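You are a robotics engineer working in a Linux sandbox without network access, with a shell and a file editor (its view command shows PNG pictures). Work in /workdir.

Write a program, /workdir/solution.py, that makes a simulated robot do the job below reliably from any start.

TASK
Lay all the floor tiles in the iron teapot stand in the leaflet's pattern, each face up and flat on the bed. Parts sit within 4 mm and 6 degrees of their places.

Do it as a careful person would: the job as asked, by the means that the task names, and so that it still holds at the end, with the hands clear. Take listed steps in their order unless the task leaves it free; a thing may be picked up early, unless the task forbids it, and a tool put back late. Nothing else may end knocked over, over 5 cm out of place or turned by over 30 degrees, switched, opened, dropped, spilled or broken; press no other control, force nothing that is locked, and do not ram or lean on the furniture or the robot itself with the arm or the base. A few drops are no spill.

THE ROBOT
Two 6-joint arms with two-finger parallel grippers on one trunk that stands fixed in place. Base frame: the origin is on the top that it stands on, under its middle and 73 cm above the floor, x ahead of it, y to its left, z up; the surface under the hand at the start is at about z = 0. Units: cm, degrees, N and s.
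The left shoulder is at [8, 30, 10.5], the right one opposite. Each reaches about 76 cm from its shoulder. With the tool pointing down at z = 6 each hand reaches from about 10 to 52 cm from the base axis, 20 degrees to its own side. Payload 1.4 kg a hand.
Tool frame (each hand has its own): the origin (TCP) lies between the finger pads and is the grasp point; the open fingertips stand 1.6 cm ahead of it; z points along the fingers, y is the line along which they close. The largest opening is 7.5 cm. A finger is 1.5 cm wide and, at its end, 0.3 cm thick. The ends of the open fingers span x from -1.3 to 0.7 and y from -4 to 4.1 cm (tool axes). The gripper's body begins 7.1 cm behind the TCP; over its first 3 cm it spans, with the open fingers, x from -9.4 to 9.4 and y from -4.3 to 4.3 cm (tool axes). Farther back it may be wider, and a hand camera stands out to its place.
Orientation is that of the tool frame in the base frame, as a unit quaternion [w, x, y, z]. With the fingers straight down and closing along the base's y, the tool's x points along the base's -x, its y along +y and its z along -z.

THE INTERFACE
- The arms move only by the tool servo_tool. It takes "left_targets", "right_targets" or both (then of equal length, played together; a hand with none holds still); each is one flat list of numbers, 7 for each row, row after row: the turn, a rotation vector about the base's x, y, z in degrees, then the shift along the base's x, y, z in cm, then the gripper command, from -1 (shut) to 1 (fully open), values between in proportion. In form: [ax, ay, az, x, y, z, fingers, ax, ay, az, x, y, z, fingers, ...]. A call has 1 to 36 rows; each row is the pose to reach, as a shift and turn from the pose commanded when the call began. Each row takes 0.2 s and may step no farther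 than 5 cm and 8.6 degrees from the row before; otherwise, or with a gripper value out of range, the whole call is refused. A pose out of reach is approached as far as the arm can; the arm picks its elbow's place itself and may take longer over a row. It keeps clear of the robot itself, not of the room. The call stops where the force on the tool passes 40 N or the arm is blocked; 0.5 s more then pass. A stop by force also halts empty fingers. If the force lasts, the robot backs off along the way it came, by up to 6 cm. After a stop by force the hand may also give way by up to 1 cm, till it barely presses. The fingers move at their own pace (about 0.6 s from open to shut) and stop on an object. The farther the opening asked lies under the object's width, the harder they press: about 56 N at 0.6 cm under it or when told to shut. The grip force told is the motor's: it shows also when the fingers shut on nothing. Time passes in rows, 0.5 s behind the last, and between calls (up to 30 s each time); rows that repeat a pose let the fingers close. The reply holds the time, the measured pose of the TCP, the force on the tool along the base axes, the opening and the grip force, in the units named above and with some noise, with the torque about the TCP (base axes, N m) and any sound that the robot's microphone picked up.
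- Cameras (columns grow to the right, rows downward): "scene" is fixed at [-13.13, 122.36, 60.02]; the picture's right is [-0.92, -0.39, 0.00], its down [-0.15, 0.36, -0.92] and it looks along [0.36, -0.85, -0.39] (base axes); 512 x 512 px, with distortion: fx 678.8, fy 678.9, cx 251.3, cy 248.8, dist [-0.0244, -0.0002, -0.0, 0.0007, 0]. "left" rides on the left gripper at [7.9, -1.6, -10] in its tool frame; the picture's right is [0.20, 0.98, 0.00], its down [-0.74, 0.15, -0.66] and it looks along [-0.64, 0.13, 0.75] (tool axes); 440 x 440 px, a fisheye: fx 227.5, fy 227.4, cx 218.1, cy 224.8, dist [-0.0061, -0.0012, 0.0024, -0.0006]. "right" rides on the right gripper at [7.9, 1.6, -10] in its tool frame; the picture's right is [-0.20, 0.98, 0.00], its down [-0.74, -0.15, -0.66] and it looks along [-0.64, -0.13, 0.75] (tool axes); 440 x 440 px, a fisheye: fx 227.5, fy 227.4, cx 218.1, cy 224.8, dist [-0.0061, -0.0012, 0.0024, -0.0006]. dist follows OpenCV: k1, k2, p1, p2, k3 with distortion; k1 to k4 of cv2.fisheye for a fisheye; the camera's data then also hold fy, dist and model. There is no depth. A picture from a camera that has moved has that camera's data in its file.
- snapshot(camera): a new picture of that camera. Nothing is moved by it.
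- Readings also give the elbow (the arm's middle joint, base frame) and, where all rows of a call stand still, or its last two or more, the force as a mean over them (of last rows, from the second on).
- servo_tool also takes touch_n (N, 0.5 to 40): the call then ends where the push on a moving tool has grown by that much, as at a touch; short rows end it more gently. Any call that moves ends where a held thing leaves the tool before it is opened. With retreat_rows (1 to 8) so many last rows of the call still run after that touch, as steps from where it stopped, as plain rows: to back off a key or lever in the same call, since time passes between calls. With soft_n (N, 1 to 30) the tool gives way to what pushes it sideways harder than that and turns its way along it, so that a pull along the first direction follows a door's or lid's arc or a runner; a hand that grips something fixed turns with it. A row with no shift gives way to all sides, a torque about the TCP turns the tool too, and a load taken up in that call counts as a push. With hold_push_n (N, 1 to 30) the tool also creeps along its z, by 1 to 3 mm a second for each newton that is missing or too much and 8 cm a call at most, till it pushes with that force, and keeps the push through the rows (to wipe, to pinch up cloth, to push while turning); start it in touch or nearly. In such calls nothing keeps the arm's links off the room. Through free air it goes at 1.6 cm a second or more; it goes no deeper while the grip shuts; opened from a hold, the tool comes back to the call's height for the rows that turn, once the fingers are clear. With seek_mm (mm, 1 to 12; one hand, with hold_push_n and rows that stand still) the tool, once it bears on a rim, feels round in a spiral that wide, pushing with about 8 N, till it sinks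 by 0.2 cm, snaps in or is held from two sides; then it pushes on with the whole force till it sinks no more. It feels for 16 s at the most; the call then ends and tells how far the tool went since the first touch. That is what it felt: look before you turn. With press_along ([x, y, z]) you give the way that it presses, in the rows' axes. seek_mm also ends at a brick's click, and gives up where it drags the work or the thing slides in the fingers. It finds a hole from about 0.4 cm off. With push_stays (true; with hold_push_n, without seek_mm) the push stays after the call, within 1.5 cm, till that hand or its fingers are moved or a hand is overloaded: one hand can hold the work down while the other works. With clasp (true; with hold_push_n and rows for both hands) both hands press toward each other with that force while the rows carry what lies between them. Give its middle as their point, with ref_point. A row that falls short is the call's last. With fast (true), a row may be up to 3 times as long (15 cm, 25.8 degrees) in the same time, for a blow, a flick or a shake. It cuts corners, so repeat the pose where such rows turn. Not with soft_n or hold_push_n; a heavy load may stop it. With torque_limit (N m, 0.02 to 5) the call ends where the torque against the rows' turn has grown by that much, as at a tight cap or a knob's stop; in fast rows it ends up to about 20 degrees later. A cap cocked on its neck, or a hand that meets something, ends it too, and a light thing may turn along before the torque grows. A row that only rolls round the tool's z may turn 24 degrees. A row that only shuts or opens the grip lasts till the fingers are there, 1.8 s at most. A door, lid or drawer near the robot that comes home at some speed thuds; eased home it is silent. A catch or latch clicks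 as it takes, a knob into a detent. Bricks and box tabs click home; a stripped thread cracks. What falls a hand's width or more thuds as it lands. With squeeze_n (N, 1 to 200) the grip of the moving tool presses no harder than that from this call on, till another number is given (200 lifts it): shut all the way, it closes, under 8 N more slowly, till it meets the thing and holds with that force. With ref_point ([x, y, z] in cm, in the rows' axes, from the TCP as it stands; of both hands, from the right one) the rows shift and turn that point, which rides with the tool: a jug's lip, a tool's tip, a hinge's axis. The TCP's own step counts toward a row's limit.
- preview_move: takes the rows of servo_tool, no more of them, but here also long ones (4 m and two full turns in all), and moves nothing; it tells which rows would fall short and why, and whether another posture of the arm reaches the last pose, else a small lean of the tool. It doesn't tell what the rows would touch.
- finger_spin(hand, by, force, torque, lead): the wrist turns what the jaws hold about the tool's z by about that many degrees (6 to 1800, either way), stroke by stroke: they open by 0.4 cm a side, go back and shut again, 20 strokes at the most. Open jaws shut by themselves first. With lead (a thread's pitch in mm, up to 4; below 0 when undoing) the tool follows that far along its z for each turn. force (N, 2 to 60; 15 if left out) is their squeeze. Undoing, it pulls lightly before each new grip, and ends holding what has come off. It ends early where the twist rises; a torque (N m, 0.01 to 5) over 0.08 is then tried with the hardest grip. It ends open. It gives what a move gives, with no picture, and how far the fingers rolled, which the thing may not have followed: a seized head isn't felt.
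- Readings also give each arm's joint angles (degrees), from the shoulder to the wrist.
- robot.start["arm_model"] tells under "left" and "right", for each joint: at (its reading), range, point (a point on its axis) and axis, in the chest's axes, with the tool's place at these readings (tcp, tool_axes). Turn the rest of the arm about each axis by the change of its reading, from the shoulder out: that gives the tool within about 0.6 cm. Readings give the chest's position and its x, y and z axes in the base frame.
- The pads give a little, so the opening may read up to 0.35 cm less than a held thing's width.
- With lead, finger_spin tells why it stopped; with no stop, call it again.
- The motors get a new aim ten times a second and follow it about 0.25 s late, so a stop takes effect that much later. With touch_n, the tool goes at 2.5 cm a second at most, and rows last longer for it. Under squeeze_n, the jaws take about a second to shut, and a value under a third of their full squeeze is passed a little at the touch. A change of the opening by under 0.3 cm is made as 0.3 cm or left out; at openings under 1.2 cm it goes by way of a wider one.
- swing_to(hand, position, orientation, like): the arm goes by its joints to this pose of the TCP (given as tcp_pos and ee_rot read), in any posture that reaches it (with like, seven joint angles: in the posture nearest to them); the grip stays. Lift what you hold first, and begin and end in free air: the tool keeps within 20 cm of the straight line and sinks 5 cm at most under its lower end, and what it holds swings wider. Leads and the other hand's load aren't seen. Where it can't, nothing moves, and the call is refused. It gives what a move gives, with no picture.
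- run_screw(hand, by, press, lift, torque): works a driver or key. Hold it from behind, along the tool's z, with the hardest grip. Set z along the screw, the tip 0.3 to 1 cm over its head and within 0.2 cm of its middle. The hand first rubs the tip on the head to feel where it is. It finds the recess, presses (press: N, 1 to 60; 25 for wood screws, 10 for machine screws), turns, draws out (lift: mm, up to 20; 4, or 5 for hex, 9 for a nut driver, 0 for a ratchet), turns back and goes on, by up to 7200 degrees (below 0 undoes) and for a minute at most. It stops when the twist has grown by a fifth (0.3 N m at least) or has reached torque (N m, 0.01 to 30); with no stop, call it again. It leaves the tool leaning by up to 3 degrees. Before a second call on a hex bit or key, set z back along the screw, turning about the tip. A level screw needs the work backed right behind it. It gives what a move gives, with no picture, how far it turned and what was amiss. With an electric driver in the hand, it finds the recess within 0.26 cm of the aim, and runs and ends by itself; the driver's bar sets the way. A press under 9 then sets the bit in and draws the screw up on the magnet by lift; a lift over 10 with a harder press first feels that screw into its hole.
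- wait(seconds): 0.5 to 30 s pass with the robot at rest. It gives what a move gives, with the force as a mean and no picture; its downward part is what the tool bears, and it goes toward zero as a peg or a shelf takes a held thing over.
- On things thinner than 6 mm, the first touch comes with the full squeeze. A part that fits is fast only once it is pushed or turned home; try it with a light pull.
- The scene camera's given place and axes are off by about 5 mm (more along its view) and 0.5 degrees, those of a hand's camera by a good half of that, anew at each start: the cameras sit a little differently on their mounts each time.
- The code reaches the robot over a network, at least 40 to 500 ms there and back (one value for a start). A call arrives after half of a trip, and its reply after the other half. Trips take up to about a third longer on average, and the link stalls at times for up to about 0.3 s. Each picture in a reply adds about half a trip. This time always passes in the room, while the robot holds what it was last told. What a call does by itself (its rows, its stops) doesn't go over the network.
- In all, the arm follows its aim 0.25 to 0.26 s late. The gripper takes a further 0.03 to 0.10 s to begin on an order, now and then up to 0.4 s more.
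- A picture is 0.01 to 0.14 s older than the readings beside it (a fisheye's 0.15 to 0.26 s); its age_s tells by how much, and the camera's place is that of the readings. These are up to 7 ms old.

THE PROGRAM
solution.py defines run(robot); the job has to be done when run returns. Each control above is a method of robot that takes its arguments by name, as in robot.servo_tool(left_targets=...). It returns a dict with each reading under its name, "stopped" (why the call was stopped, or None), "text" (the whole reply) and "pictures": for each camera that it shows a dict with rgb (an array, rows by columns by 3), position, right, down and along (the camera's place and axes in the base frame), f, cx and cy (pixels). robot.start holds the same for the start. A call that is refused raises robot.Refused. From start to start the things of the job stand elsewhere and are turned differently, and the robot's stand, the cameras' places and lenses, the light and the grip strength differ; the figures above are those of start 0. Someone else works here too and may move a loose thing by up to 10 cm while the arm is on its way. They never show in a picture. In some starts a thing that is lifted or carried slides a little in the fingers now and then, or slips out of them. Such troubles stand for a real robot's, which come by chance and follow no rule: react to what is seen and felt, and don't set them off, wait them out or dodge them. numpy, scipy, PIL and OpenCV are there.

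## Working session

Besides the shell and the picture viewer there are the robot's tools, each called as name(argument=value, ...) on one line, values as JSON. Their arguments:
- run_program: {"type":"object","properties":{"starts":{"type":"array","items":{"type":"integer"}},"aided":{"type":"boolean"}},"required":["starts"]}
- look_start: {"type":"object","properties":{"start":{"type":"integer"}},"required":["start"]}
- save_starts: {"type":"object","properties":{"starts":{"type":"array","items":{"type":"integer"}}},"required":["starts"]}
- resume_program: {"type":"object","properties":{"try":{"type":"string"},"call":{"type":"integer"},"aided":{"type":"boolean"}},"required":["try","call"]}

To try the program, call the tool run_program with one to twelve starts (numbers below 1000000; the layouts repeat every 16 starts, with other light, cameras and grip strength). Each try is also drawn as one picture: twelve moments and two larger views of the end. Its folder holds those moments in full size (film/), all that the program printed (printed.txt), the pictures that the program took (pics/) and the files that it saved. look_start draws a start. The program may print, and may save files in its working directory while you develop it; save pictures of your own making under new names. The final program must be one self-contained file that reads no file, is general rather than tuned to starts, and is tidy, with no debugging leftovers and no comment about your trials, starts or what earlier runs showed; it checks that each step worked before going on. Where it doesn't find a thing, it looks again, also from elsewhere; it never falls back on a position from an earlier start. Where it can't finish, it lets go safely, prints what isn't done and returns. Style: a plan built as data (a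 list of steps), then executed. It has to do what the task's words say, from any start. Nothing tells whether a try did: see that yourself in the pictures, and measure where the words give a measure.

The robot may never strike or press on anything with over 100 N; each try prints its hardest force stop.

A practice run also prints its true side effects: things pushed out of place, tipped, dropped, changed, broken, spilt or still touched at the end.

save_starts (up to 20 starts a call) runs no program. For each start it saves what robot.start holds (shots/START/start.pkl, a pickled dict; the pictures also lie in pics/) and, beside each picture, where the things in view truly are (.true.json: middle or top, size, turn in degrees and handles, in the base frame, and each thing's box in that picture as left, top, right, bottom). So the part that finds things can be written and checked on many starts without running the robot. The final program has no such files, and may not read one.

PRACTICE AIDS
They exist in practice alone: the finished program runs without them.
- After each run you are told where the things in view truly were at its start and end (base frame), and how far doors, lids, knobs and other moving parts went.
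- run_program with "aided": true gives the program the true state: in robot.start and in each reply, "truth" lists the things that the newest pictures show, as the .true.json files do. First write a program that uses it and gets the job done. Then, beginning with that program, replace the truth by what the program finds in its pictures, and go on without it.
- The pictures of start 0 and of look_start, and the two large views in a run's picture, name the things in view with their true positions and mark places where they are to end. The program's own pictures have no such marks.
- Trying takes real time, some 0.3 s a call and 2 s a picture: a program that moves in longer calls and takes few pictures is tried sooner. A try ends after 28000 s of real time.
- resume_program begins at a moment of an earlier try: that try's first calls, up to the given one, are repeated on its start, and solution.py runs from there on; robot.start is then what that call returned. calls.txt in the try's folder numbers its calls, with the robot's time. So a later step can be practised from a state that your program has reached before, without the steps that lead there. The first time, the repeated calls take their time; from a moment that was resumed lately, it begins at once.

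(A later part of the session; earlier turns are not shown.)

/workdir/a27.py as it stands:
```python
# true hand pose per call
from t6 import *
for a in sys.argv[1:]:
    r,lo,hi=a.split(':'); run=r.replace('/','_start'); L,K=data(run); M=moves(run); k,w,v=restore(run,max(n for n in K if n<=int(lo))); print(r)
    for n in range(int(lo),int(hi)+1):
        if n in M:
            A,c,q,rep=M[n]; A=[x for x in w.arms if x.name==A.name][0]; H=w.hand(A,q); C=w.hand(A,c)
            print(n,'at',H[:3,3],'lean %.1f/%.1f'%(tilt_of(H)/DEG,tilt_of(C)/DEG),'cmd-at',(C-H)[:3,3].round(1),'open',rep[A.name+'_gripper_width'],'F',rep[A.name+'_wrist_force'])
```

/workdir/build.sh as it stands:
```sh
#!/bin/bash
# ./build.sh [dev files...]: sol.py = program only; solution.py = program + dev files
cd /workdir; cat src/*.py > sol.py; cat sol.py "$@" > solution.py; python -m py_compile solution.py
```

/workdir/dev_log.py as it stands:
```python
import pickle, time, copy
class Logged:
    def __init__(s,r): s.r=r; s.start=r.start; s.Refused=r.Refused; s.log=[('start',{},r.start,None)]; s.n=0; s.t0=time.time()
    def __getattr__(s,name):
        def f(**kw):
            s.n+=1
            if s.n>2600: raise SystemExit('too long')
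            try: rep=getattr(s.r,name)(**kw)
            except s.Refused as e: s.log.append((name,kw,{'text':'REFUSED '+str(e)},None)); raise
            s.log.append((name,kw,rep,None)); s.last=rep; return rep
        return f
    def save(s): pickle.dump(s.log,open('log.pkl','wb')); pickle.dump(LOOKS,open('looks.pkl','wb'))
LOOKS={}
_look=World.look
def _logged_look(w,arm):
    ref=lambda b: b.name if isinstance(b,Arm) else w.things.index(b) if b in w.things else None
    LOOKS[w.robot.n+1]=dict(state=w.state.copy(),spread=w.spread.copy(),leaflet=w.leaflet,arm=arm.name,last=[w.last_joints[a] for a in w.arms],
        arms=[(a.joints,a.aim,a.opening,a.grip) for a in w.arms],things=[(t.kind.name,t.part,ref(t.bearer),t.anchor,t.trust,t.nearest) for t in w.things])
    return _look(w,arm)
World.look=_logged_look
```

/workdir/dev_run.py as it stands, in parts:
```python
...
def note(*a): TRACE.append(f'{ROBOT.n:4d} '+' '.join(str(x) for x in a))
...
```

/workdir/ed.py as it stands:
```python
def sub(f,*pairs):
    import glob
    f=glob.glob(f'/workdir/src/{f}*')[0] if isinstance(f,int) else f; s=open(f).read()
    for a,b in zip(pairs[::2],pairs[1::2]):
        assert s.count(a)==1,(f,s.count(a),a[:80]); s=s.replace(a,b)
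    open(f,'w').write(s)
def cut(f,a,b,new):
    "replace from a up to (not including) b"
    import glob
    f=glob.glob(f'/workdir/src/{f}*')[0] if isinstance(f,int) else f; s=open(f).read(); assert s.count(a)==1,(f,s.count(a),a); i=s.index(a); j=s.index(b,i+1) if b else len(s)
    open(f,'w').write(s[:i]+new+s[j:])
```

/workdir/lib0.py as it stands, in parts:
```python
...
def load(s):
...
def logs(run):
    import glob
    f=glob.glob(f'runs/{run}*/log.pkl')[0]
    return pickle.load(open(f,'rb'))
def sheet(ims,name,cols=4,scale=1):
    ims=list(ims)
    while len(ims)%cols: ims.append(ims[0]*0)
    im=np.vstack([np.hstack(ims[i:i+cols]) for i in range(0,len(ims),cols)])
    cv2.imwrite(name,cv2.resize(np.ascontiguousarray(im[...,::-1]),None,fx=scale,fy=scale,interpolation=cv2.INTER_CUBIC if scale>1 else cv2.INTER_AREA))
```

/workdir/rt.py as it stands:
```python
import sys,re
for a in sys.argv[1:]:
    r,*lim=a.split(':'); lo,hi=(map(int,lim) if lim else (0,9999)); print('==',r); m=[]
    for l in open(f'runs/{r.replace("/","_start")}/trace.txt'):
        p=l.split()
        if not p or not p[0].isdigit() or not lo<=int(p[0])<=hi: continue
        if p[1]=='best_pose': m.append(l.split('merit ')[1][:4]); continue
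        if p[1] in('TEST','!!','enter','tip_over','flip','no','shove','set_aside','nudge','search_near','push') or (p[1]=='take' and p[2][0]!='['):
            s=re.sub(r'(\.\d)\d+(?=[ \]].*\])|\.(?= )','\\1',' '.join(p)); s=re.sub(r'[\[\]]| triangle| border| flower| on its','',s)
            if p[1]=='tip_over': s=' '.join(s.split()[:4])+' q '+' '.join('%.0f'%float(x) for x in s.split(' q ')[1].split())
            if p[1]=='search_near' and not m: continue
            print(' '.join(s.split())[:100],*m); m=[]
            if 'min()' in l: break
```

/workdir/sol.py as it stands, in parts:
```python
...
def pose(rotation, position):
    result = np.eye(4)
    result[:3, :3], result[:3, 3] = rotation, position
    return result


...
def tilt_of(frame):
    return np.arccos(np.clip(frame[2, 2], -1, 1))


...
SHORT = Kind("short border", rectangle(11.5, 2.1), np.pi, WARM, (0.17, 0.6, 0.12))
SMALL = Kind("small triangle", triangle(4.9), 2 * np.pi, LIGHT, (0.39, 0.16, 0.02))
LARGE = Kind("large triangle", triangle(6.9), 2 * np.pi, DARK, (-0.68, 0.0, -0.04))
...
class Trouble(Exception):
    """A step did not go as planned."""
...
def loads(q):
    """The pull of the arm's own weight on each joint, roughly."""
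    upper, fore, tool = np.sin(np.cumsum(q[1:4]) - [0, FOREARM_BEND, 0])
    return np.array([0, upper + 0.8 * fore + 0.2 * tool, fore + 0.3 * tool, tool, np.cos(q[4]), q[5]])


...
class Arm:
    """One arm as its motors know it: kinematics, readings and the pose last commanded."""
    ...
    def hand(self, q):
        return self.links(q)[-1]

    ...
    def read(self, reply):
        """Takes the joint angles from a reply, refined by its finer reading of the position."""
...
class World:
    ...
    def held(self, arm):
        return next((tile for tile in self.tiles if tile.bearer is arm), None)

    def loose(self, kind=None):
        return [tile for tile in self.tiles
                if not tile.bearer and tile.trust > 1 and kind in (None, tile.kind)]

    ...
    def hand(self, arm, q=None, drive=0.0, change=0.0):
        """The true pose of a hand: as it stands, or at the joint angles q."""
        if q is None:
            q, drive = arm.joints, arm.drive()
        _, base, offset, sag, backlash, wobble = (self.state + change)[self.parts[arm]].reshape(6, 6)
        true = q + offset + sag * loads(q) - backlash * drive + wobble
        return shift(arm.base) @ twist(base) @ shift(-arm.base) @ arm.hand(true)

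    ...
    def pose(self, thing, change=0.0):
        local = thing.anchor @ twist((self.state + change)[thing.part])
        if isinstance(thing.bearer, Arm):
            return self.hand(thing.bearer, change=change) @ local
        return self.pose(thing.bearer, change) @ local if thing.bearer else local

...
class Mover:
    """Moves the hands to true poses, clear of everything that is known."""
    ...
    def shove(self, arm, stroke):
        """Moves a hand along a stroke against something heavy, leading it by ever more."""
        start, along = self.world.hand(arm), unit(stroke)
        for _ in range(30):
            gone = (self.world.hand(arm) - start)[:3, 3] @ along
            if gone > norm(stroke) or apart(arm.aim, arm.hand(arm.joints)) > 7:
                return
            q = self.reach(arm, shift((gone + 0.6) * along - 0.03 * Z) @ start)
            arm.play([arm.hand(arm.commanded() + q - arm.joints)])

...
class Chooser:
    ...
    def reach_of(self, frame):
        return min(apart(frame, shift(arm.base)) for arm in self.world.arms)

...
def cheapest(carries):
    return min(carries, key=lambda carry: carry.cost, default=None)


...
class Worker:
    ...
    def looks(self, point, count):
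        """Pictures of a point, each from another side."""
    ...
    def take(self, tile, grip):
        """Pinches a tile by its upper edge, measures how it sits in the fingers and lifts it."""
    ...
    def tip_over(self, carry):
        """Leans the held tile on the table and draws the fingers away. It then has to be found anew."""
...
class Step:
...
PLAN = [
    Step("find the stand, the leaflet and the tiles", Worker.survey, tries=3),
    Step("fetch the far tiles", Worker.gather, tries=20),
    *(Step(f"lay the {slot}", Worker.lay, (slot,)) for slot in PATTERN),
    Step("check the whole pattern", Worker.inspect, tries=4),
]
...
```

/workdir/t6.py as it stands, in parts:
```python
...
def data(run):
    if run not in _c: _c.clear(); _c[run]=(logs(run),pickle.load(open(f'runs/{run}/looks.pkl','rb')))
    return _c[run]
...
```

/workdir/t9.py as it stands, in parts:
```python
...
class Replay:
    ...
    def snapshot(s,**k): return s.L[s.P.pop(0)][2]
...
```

```bash
cd /workdir && python3 rt.py 022/96 022/100 022/101 022/103 022/111 | grep -v " take \|TEST tow\|OVERT" | cut -c1-90
```

```text
== 022/96
65 shove stand 31.9 5.3 91.4 -0.0 2.4 -0 from 31.6 17.5 1.68
92 TEST overturn long 0
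104 tip_over 32.0 13.8 q -1 25 123 35 20 -8
131 enter long 32.0 12.7 2.09 z 2.1 tilt 1 0.99 0.04 0.68
144 set_aside 20 11.8 92.09
271 !! lay the long at (0, -4.7): it doesn't go in
277 set_aside 20 11.8 77.24
330 TEST overturn short 0
346 tip_over 32.0 13.9 q -1 24 123 36 20 -8
377 enter short 32.1 12.8 -179.05 z 2.6 tilt 0 1.00 0.03 0.78
391 set_aside 20 11.8 -89.05
467 shove stand 32.1 7.2 91 -2.4 -0.0 -0 from 29.2 7.1 1.65
489 TEST overturn small 0
502 tip_over 32.1 34.9 q -44 31 115 60 31 -34
512 !! over: a pose is out of the left arm's reach
535 TEST overturn blue 0
535 no roll
535 TEST overturn large 0
547 tip_over 36.8 -29.2 q -35 31 121 40 15 -9
582 TEST overturn red 0
582 no roll
== 022/100
59 shove stand 39.6 -20.7 135.4 -1.7 1.7 -0 from 30.7 -12.3 1.64
85 TEST overturn long 0
97 tip_over 37.7 -18.8 q 50 35 107 52 160 13
124 enter long 38.5 -19.3 45.77 z 2.1 tilt 0 1.00 0.02 0.67
137 set_aside 20 -9.7 45.77
255 TEST overturn short 0
273 tip_over 37.7 -18.8 q 50 34 107 52 160 13
300 enter short 38.5 -19.3 46.1 z 2.6 tilt 0 1.00 0.00 0.79
314 set_aside 20 -9.7 46.1
392 shove stand 38.2 -19.4 135.3 -1.7 1.7 -0 from 31.0 -12.3 1.6
416 TEST overturn blue 0
416 no roll
416 TEST overturn small 0
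428 tip_over 32.1 -30.3 q -39 24 127 47 26 -20
462 TEST overturn large 0
462 no roll
462 TEST overturn red 0
476 tip_over 36.3 -39.3 q -48 26 113 56 48 66
505 enter red edge 36.3 -39.5 150.12 z -0.0 tilt 1 back -1 0.372 0.072 0.00 0.00 1.06
518 tip_over 37.3 -39.8 q -49 11 129 27 41 16
548 enter red face 35.3 -40.9 31.68 z -0.0 tilt 1 0.16 1.06 0.00
561 tip_over 33.8 -41.7 q -54 28 111 62 50 58
588 enter red edge 33.7 -42.2 -24.78 z -0.0 tilt 7 back -1 0.365 0.280 0.45 0.00 1.04
602 tip_over 34.8 -42.3 q -56 13 125 36 40 6
== 022/101
59 shove stand 29.4 -33.9 93.1 -0.1 2.4 0 from 28.6 -21.6 1.63
85 TEST overturn long 0
90 no roll
179 TEST overturn short 0
179 no roll
227 shove stand 29.3 -32.3 93.3 -2.4 -0.1 -0 from 26.4 -32.4 1.65
275 TEST overturn small 0
287 tip_over 22.8 -1.6 q 34 30 115 26 23 9
325 TEST overturn blue 0
339 tip_over 27.9 4.0 q 78 31 104 59 130 -66
368 enter blue edge 27.5 3.7 -57.86 z -0.0 tilt 1 back 1 0.082 0.157 0.26 0.00 1.05
381 tip_over 27.3 2.8 q 79 -6 149 -4 123 -53
417 enter blue face 24.9 3.7 66.69 z -0.1 tilt 0 0.00 1.06 0.00
430 tip_over 26.1 7.2 q 17 21 121 50 45 72
459 enter blue edge 26.3 7.6 -30.12 z -0.0 tilt 2 back 1 0.027 0.159 0.38 0.00 1.04
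472 tip_over 27.5 7.9 q 12 6 135 24 39 19
504 TEST overturn red 0
504 no roll
504 TEST overturn large 0
515 tip_over 28.7 -9.7 q 78 14 164 -51 152 -55
== 022/103
62 shove stand 40.5 -21.9 136.4 -1.7 1.6 -0 from 31.7 -13.7 1.6
124 TEST overturn long 0
124 no roll
170 TEST overturn short 0
170 no roll
185 !! lay the short at (11.9, 0): the fingers missed a short
201 !! lay the short at (11.9, 0): a short doesn't lie as it was last seen
260 shove stand 39.8 -21.2 136.0 -1.7 -1.7 -0 from 37.7 -23.4 1.67
281 TEST overturn small 0
293 tip_over 32.5 -49.9 q -7 24 126 21 155 -9
328 TEST overturn large 0
340 tip_over 31.4 -36.2 q -60 8 166 -30 22 41
375 TEST overturn blue 0
375 no roll
375 TEST overturn red 0
391 tip_over 23.6 -3.5 q 46 14 117 29 40 -64
422 enter red edge 23.8 -2.8 -30.23 z -0.0 tilt 1 back -1 0.353 0.004 0.11 0.00 1.03
435 tip_over 24.7 -3.1 q 84 17 120 40 140 -3
467 enter red face 22.4 -3.1 87.52 z -0.2 tilt 0 0.08 1.06 0.55
481 tip_over 21.1 -1.1 q 37 15 129 29 46 101
513 enter red edge 21.1 -0.7 -30.51 z 0.1 tilt 4 back 1 0.280 0.343 0.45 0.00 1.03
527 tip_over 20.1 -0.8 q 32 18 119 41 40 9
== 022/111
62 shove stand 33.3 4.7 88.8 0.0 2.4 0 from 33.5 17.0 1.54
89 TEST overturn long 0
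89 no roll
161 !! lay the long at (0, -4.7): it doesn't go in
167 set_aside 32.5 35 -72.05
223 TEST overturn short 0
237 tip_over 33.6 12.5 q -2 28 118 42 16 -4
267 enter short 33.5 11.3 179.69 z 2.6 tilt 0 1.00 0.03 0.75
280 !! over: the left arm stopped: stopped in row 1 (left hand): the held thing left the t
300 enter short 33.7 11.2 -178.31 z 2.6 tilt 0 1.00 0.02 0.76
314 set_aside 20 2.5 -118.31
385 shove stand 33.4 5.8 88.7 0.0 2.4 0 from 33.5 15.9 1.66
409 TEST overturn large 0
436 tip_over 39.3 -26.0 q -24 27 128 11 18 11
470 TEST overturn small 0
481 tip_over 29.6 28.1 q -39 18 136 45 24 -18
517 TEST overturn red 0
532 !! over: the right arm stopped: stopped in row 5 (right hand): the held thing left the
538 set_aside 30 -27.5 54.02
557 !! over: a red doesn't lie where it was set down
581 TEST overturn blue 0
581 no roll
```

```bash
cd /workdir && python3 a27.py 022/96:106:117 022/100:430:441 022/96:467:482 | cut -c1-110; ls runs/022_start96/film | head -20
```

```text
022/96
106 at [32.14 14.84  7.02] lean 68.5/71.0 cmd-at [-0.  -0.2  0.5] open 2.08 F [1.1, -0.4, -0.2]
107 at [32.57 14.86  4.37] lean 68.6/71.0 cmd-at [-0.2 -0.2  0.5] open 2.08 F [-0.4, 0.0, 1.2]
108 at [32.34 14.81  3.95] lean 69.0/71.0 cmd-at [ 0.1 -0.2  0.9] open 2.08 F [-0.7, -0.6, -1.4]
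109 at [31.84 14.6   3.17] lean 71.4/71.1 cmd-at [-0.   0.  -0.5] open 2.08 F [-4.6, -0.9, 4.0]
110 at [31.84 14.6   3.18] lean 71.3/71.1 cmd-at [ 0.   0.  -0.4] open 2.08 F [-3.5, -1.8, 4.3]
111 at [31.88 14.5   3.24] lean 71.4/71.2 cmd-at [ 0.  -0.1  0.1] open 2.08 F [1.3, 2.8, 1.8]
112 at [32.13 14.39  3.65] lean 72.3/71.2 cmd-at [-0.2  0.  -0.3] open 2.77 F [1.4, 2.2, -0.6]
113 at [33.22 16.62  3.52] lean 72.2/71.3 cmd-at [ 0.   0.3 -0.1] open 2.77 F [2.2, 0.0, -0.9]
114 at [32.02 17.49  4.79] lean 73.1/72.3 cmd-at [ 0.1  0.2 -0.5] open 2.77 F [-3.0, -3.0, 1.7]
115 at [31.99 17.49 10.99] lean 73.3/72.3 cmd-at [0.2 0.2 0.3] open 2.77 F [1.1, -1.4, -2.5]
117 at [34.43 11.82  8.47] lean 1.1/0.4 cmd-at [ 0.1 -0.  -0.1] open 2.77 F [-3.6, 3.2, -1.4]
022/100
430 at [ 31.76 -31.26   5.62] lean 63.1/64.4 cmd-at [ 0.1  0.1 -0.1] open 2.29 F [0.5, 1.1, 3.6]
431 at [ 32.2  -31.62   2.94] lean 62.7/63.9 cmd-at [ 0.1  0.1 -0.1] open 2.29 F [0.1, 1.0, 3.2]
432 at [ 32.17 -31.54   2.57] lean 63.2/63.9 cmd-at [0.1 0.  0.3] open 2.29 F [-0.9, 0.7, -0.3]
433 at [ 31.68 -31.03   1.24] lean 64.9/64.7 cmd-at [-0.1  0.1 -0.4] open 2.29 F [-1.8, 2.5, 3.4]
434 at [ 31.69 -31.01   1.23] lean 65.1/64.8 cmd-at [-0.2  0.1 -0.6] open 2.29 F [-0.9, 1.9, 4.0]
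435 at [ 31.73 -30.95   1.3 ] lean 65.1/64.8 cmd-at [ 0.1 -0.1  0. ] open 2.29 F [0.4, -2.1, -0.9]
436 at [ 31.79 -30.86   1.57] lean 65.9/64.8 cmd-at [ 0.1 -0.2 -0.3] open 2.98 F [-0.6, -2.6, 0.1]
437 at [ 31.53 -33.38   1.61] lean 65.8/64.9 cmd-at [ 0.1 -0.5 -0.3] open 2.98 F [0.3, 0.0, 0.0]
438 at [ 30.43 -33.76   2.49] lean 66.2/65.7 cmd-at [-0.2 -0.2 -0.3] open 2.98 F [-0.4, 3.7, 1.2]
439 at [ 30.28 -33.68   8.79] lean 66.6/65.7 cmd-at [-0.1 -0.3  0.4] open 2.98 F [1.0, 0.4, -1.4]
441 at [ 34.63 -30.03   8.52] lean 0.5/0.3 cmd-at [ 0.7 -0.2 -0.3] open 2.98 F [-5.1, -0.9, -1.6]
022/96
467 at [29.29  7.12  1.65] lean 0.6/0.9 cmd-at [ 0.1 -0.1  0.3] open 0.0 F [-1.2, 0.6, 0.4]
468 at [29.21  7.01  1.67] lean 0.6/0.9 cmd-at [-0.5 -0.   0.2] open 0.0 F [3.3, -1.2, 0.9]
469 at [29.01  7.01  1.68] lean 0.4/0.9 cmd-at [-0.8  0.1  0.2] open 0.0 F [3.4, -3.7, 1.5]
470 at [28.75  6.99  1.66] lean 0.3/1.3 cmd-at [-1.   0.2  0.1] open 0.0 F [4.2, -2.4, 1.2]
471 at [28.7   6.99  1.66] lean 0.7/1.6 cmd-at [-1.5  0.3  0.1] open 0.0 F [5.7, -2.6, 2.1]
472 at [28.66  7.    1.67] lean 0.9/2.6 cmd-at [-1.9  0.5  0.1] open 0.0 F [5.6, -3.6, 1.7]
473 at [28.63  6.96  1.69] lean 1.0/3.7 cmd-at [-2.4  0.6  0. ] open 0.0 F [6.5, -2.9, 0.7]
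474 at [28.59  6.94  1.68] lean 0.9/5.0 cmd-at [-2.8  0.8  0. ] open 0.0 F [5.5, -0.8, -0.4]
475 at [28.55  6.91  1.67] lean 0.9/6.2 cmd-at [-3.2  1.   0. ] open 0.0 F [6.3, 0.5, 0.4]
476 at [28.52  6.91  1.67] lean 0.8/7.4 cmd-at [-3.7  1.2  0. ] open 0.0 F [7.7, 0.0, 0.9]
477 at [28.47  6.9   1.65] lean 0.8/8.5 cmd-at [-4.1  1.4  0.1] open 0.0 F [6.3, 1.0, -0.2]
478 at [28.45  6.89  1.66] lean 0.8/9.6 cmd-at [-4.5  1.7  0.1] open 0.0 F [9.3, -0.7, 0.5]
479 at [28.44  6.89  1.68] lean 0.7/10.7 cmd-at [-5.   1.9  0.1] open 0.0 F [8.4, 0.6, 0.2]
480 at [28.4   6.86  1.68] lean 0.7/11.8 cmd-at [-5.4  2.1  0.2] open 0.0 F [10.7, -1.5, 0.7]
481 at [28.36  6.84  1.66] lean 0.7/12.9 cmd-at [-5.8  2.4  0.3] open 0.0 F [12.2, -2.4, 1.4]
482 at [28.33  6.83  1.65] lean 0.7/13.9 cmd-at [-6.3  2.7  0.3] open 0.0 F [12.3, -3.6, 1.9]
00_0s.png
01_43s.png
02_82s.png
03_160s.png
04_228s.png
05_315s.png
06_394s.png
07_552s.png
08_765s.png
09_946s.png
10_1111s.png
11_1285s.png
```

```bash
cd /workdir && cat > dev_film.py <<'E'
_play=Arm.play; FILM=[0]
def play(a,hands,**k):
    if not FILM[0]: return _play(a,hands,**k)
    if len(hands)==8:
        for part in (hands[:2],hands[2:3],hands[3:4],hands[4:]): _play(a,part); note('film'); a.robot.snapshot(camera=a.name)
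        FILM[0]=0; return
    _play(a,hands,**k); note('film'); a.robot.snapshot(camera=a.name)
Arm.play=play
_alight=Mover.alight
def alight(s,a,t):
    FILM[0]=tilt_of(t)>.8 and bool(s.world.held(a)); _alight(s,a,t)
Mover.alight=alight
@once
def one(s,kind):
    w=s.world; c=cheapest([c for c in map(s.choose.roll,[t for t in w.loose(kind) if w.pose(t)[0,3]>14 and s.choose.reach_of(w.pose(t))<42]) if c])
    s.take(c.tile,c.take); s.tip_over(c); raise Trouble('x')
PLAN[1:]=[Step('o',one,(k,),2) for k in (SMALL,LARGE,SHORT)]
E
./build.sh dev_log.py dev_run.py dev_roll.py dev_film.py
```

```text
(no output)
```

run_program(starts=[111])

```text
start 111: the program ran to its end; ended at 507 s after 307 calls; force stops 0; side effects: none; picture: runs/023_start111/film.png
truly, at the start (base frame, cm): iron teapot stand middle [32.5, 5.0, 1.1], turned -90.0 degrees; long border tile middle [44.8, 10.3, 0.6], turned -82.0 degrees; long border tile middle [11.0, 0.7, 0.6], turned -112.0 degrees; short border tile middle [37.0, 32.3, 0.6], turned 105.0 degrees; short border tile middle [28.0, -15.2, 0.6], turned -11.0 degrees; small triangle tile middle [25.2, 26.2, 0.6], turned -126.0 degrees; small triangle tile middle [20.8, -4.4, 0.6], turned -132.0 degrees; small triangle tile middle [21.5, 11.7, 0.6], turned -20.0 degrees; large triangle tile middle [55.0, 25.4, 0.6], turned -147.0 degrees; large triangle tile middle [40.7, -25.5, 0.6], turned -37.0 degrees; large triangle tile middle [13.7, -18.3, 0.6], turned 34.0 degrees; flower tile middle [43.8, 47.7, 0.6], turned -8.0 degrees; flower tile middle [25.3, -22.9, 0.6], turned -138.0 degrees; flower tile middle [55.1, 35.6, 0.6], turned 125.0 degrees; tile leaflet middle [63.8, -3.5, 13.3], turned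 -89.0 degrees
truly, at the end (base frame, cm): iron teapot stand middle [32.5, 5.0, 1.1], turned -90.0 degrees; long border tile middle [44.8, 10.3, 0.6], turned -82.0 degrees; short border tile middle [37.0, 32.3, 0.6], turned 105.0 degrees; short border tile middle [31.9, -14.8, 0.6], turned 1.0 degrees; small triangle tile middle [28.8, 24.2, 0.6], turned -149.0 degrees; small triangle tile middle [20.8, -4.4, 0.6], turned -132.0 degrees; small triangle tile middle [21.5, 11.7, 0.6], turned -20.0 degrees; large triangle tile middle [55.0, 25.4, 0.6], turned -147.0 degrees; large triangle tile middle [40.4, -25.2, 0.6], turned -31.0 degrees; large triangle tile middle [13.7, -18.3, 0.6], turned 34.0 degrees; flower tile middle [43.8, 47.7, 0.6], turned -8.0 degrees; flower tile middle [25.3, -22.9, 0.6], turned -138.0 degrees; flower tile middle [55.1, 35.6, 0.6], turned 125.0 degrees
110 o: x
178 o: x
real 447 cpu 129
```

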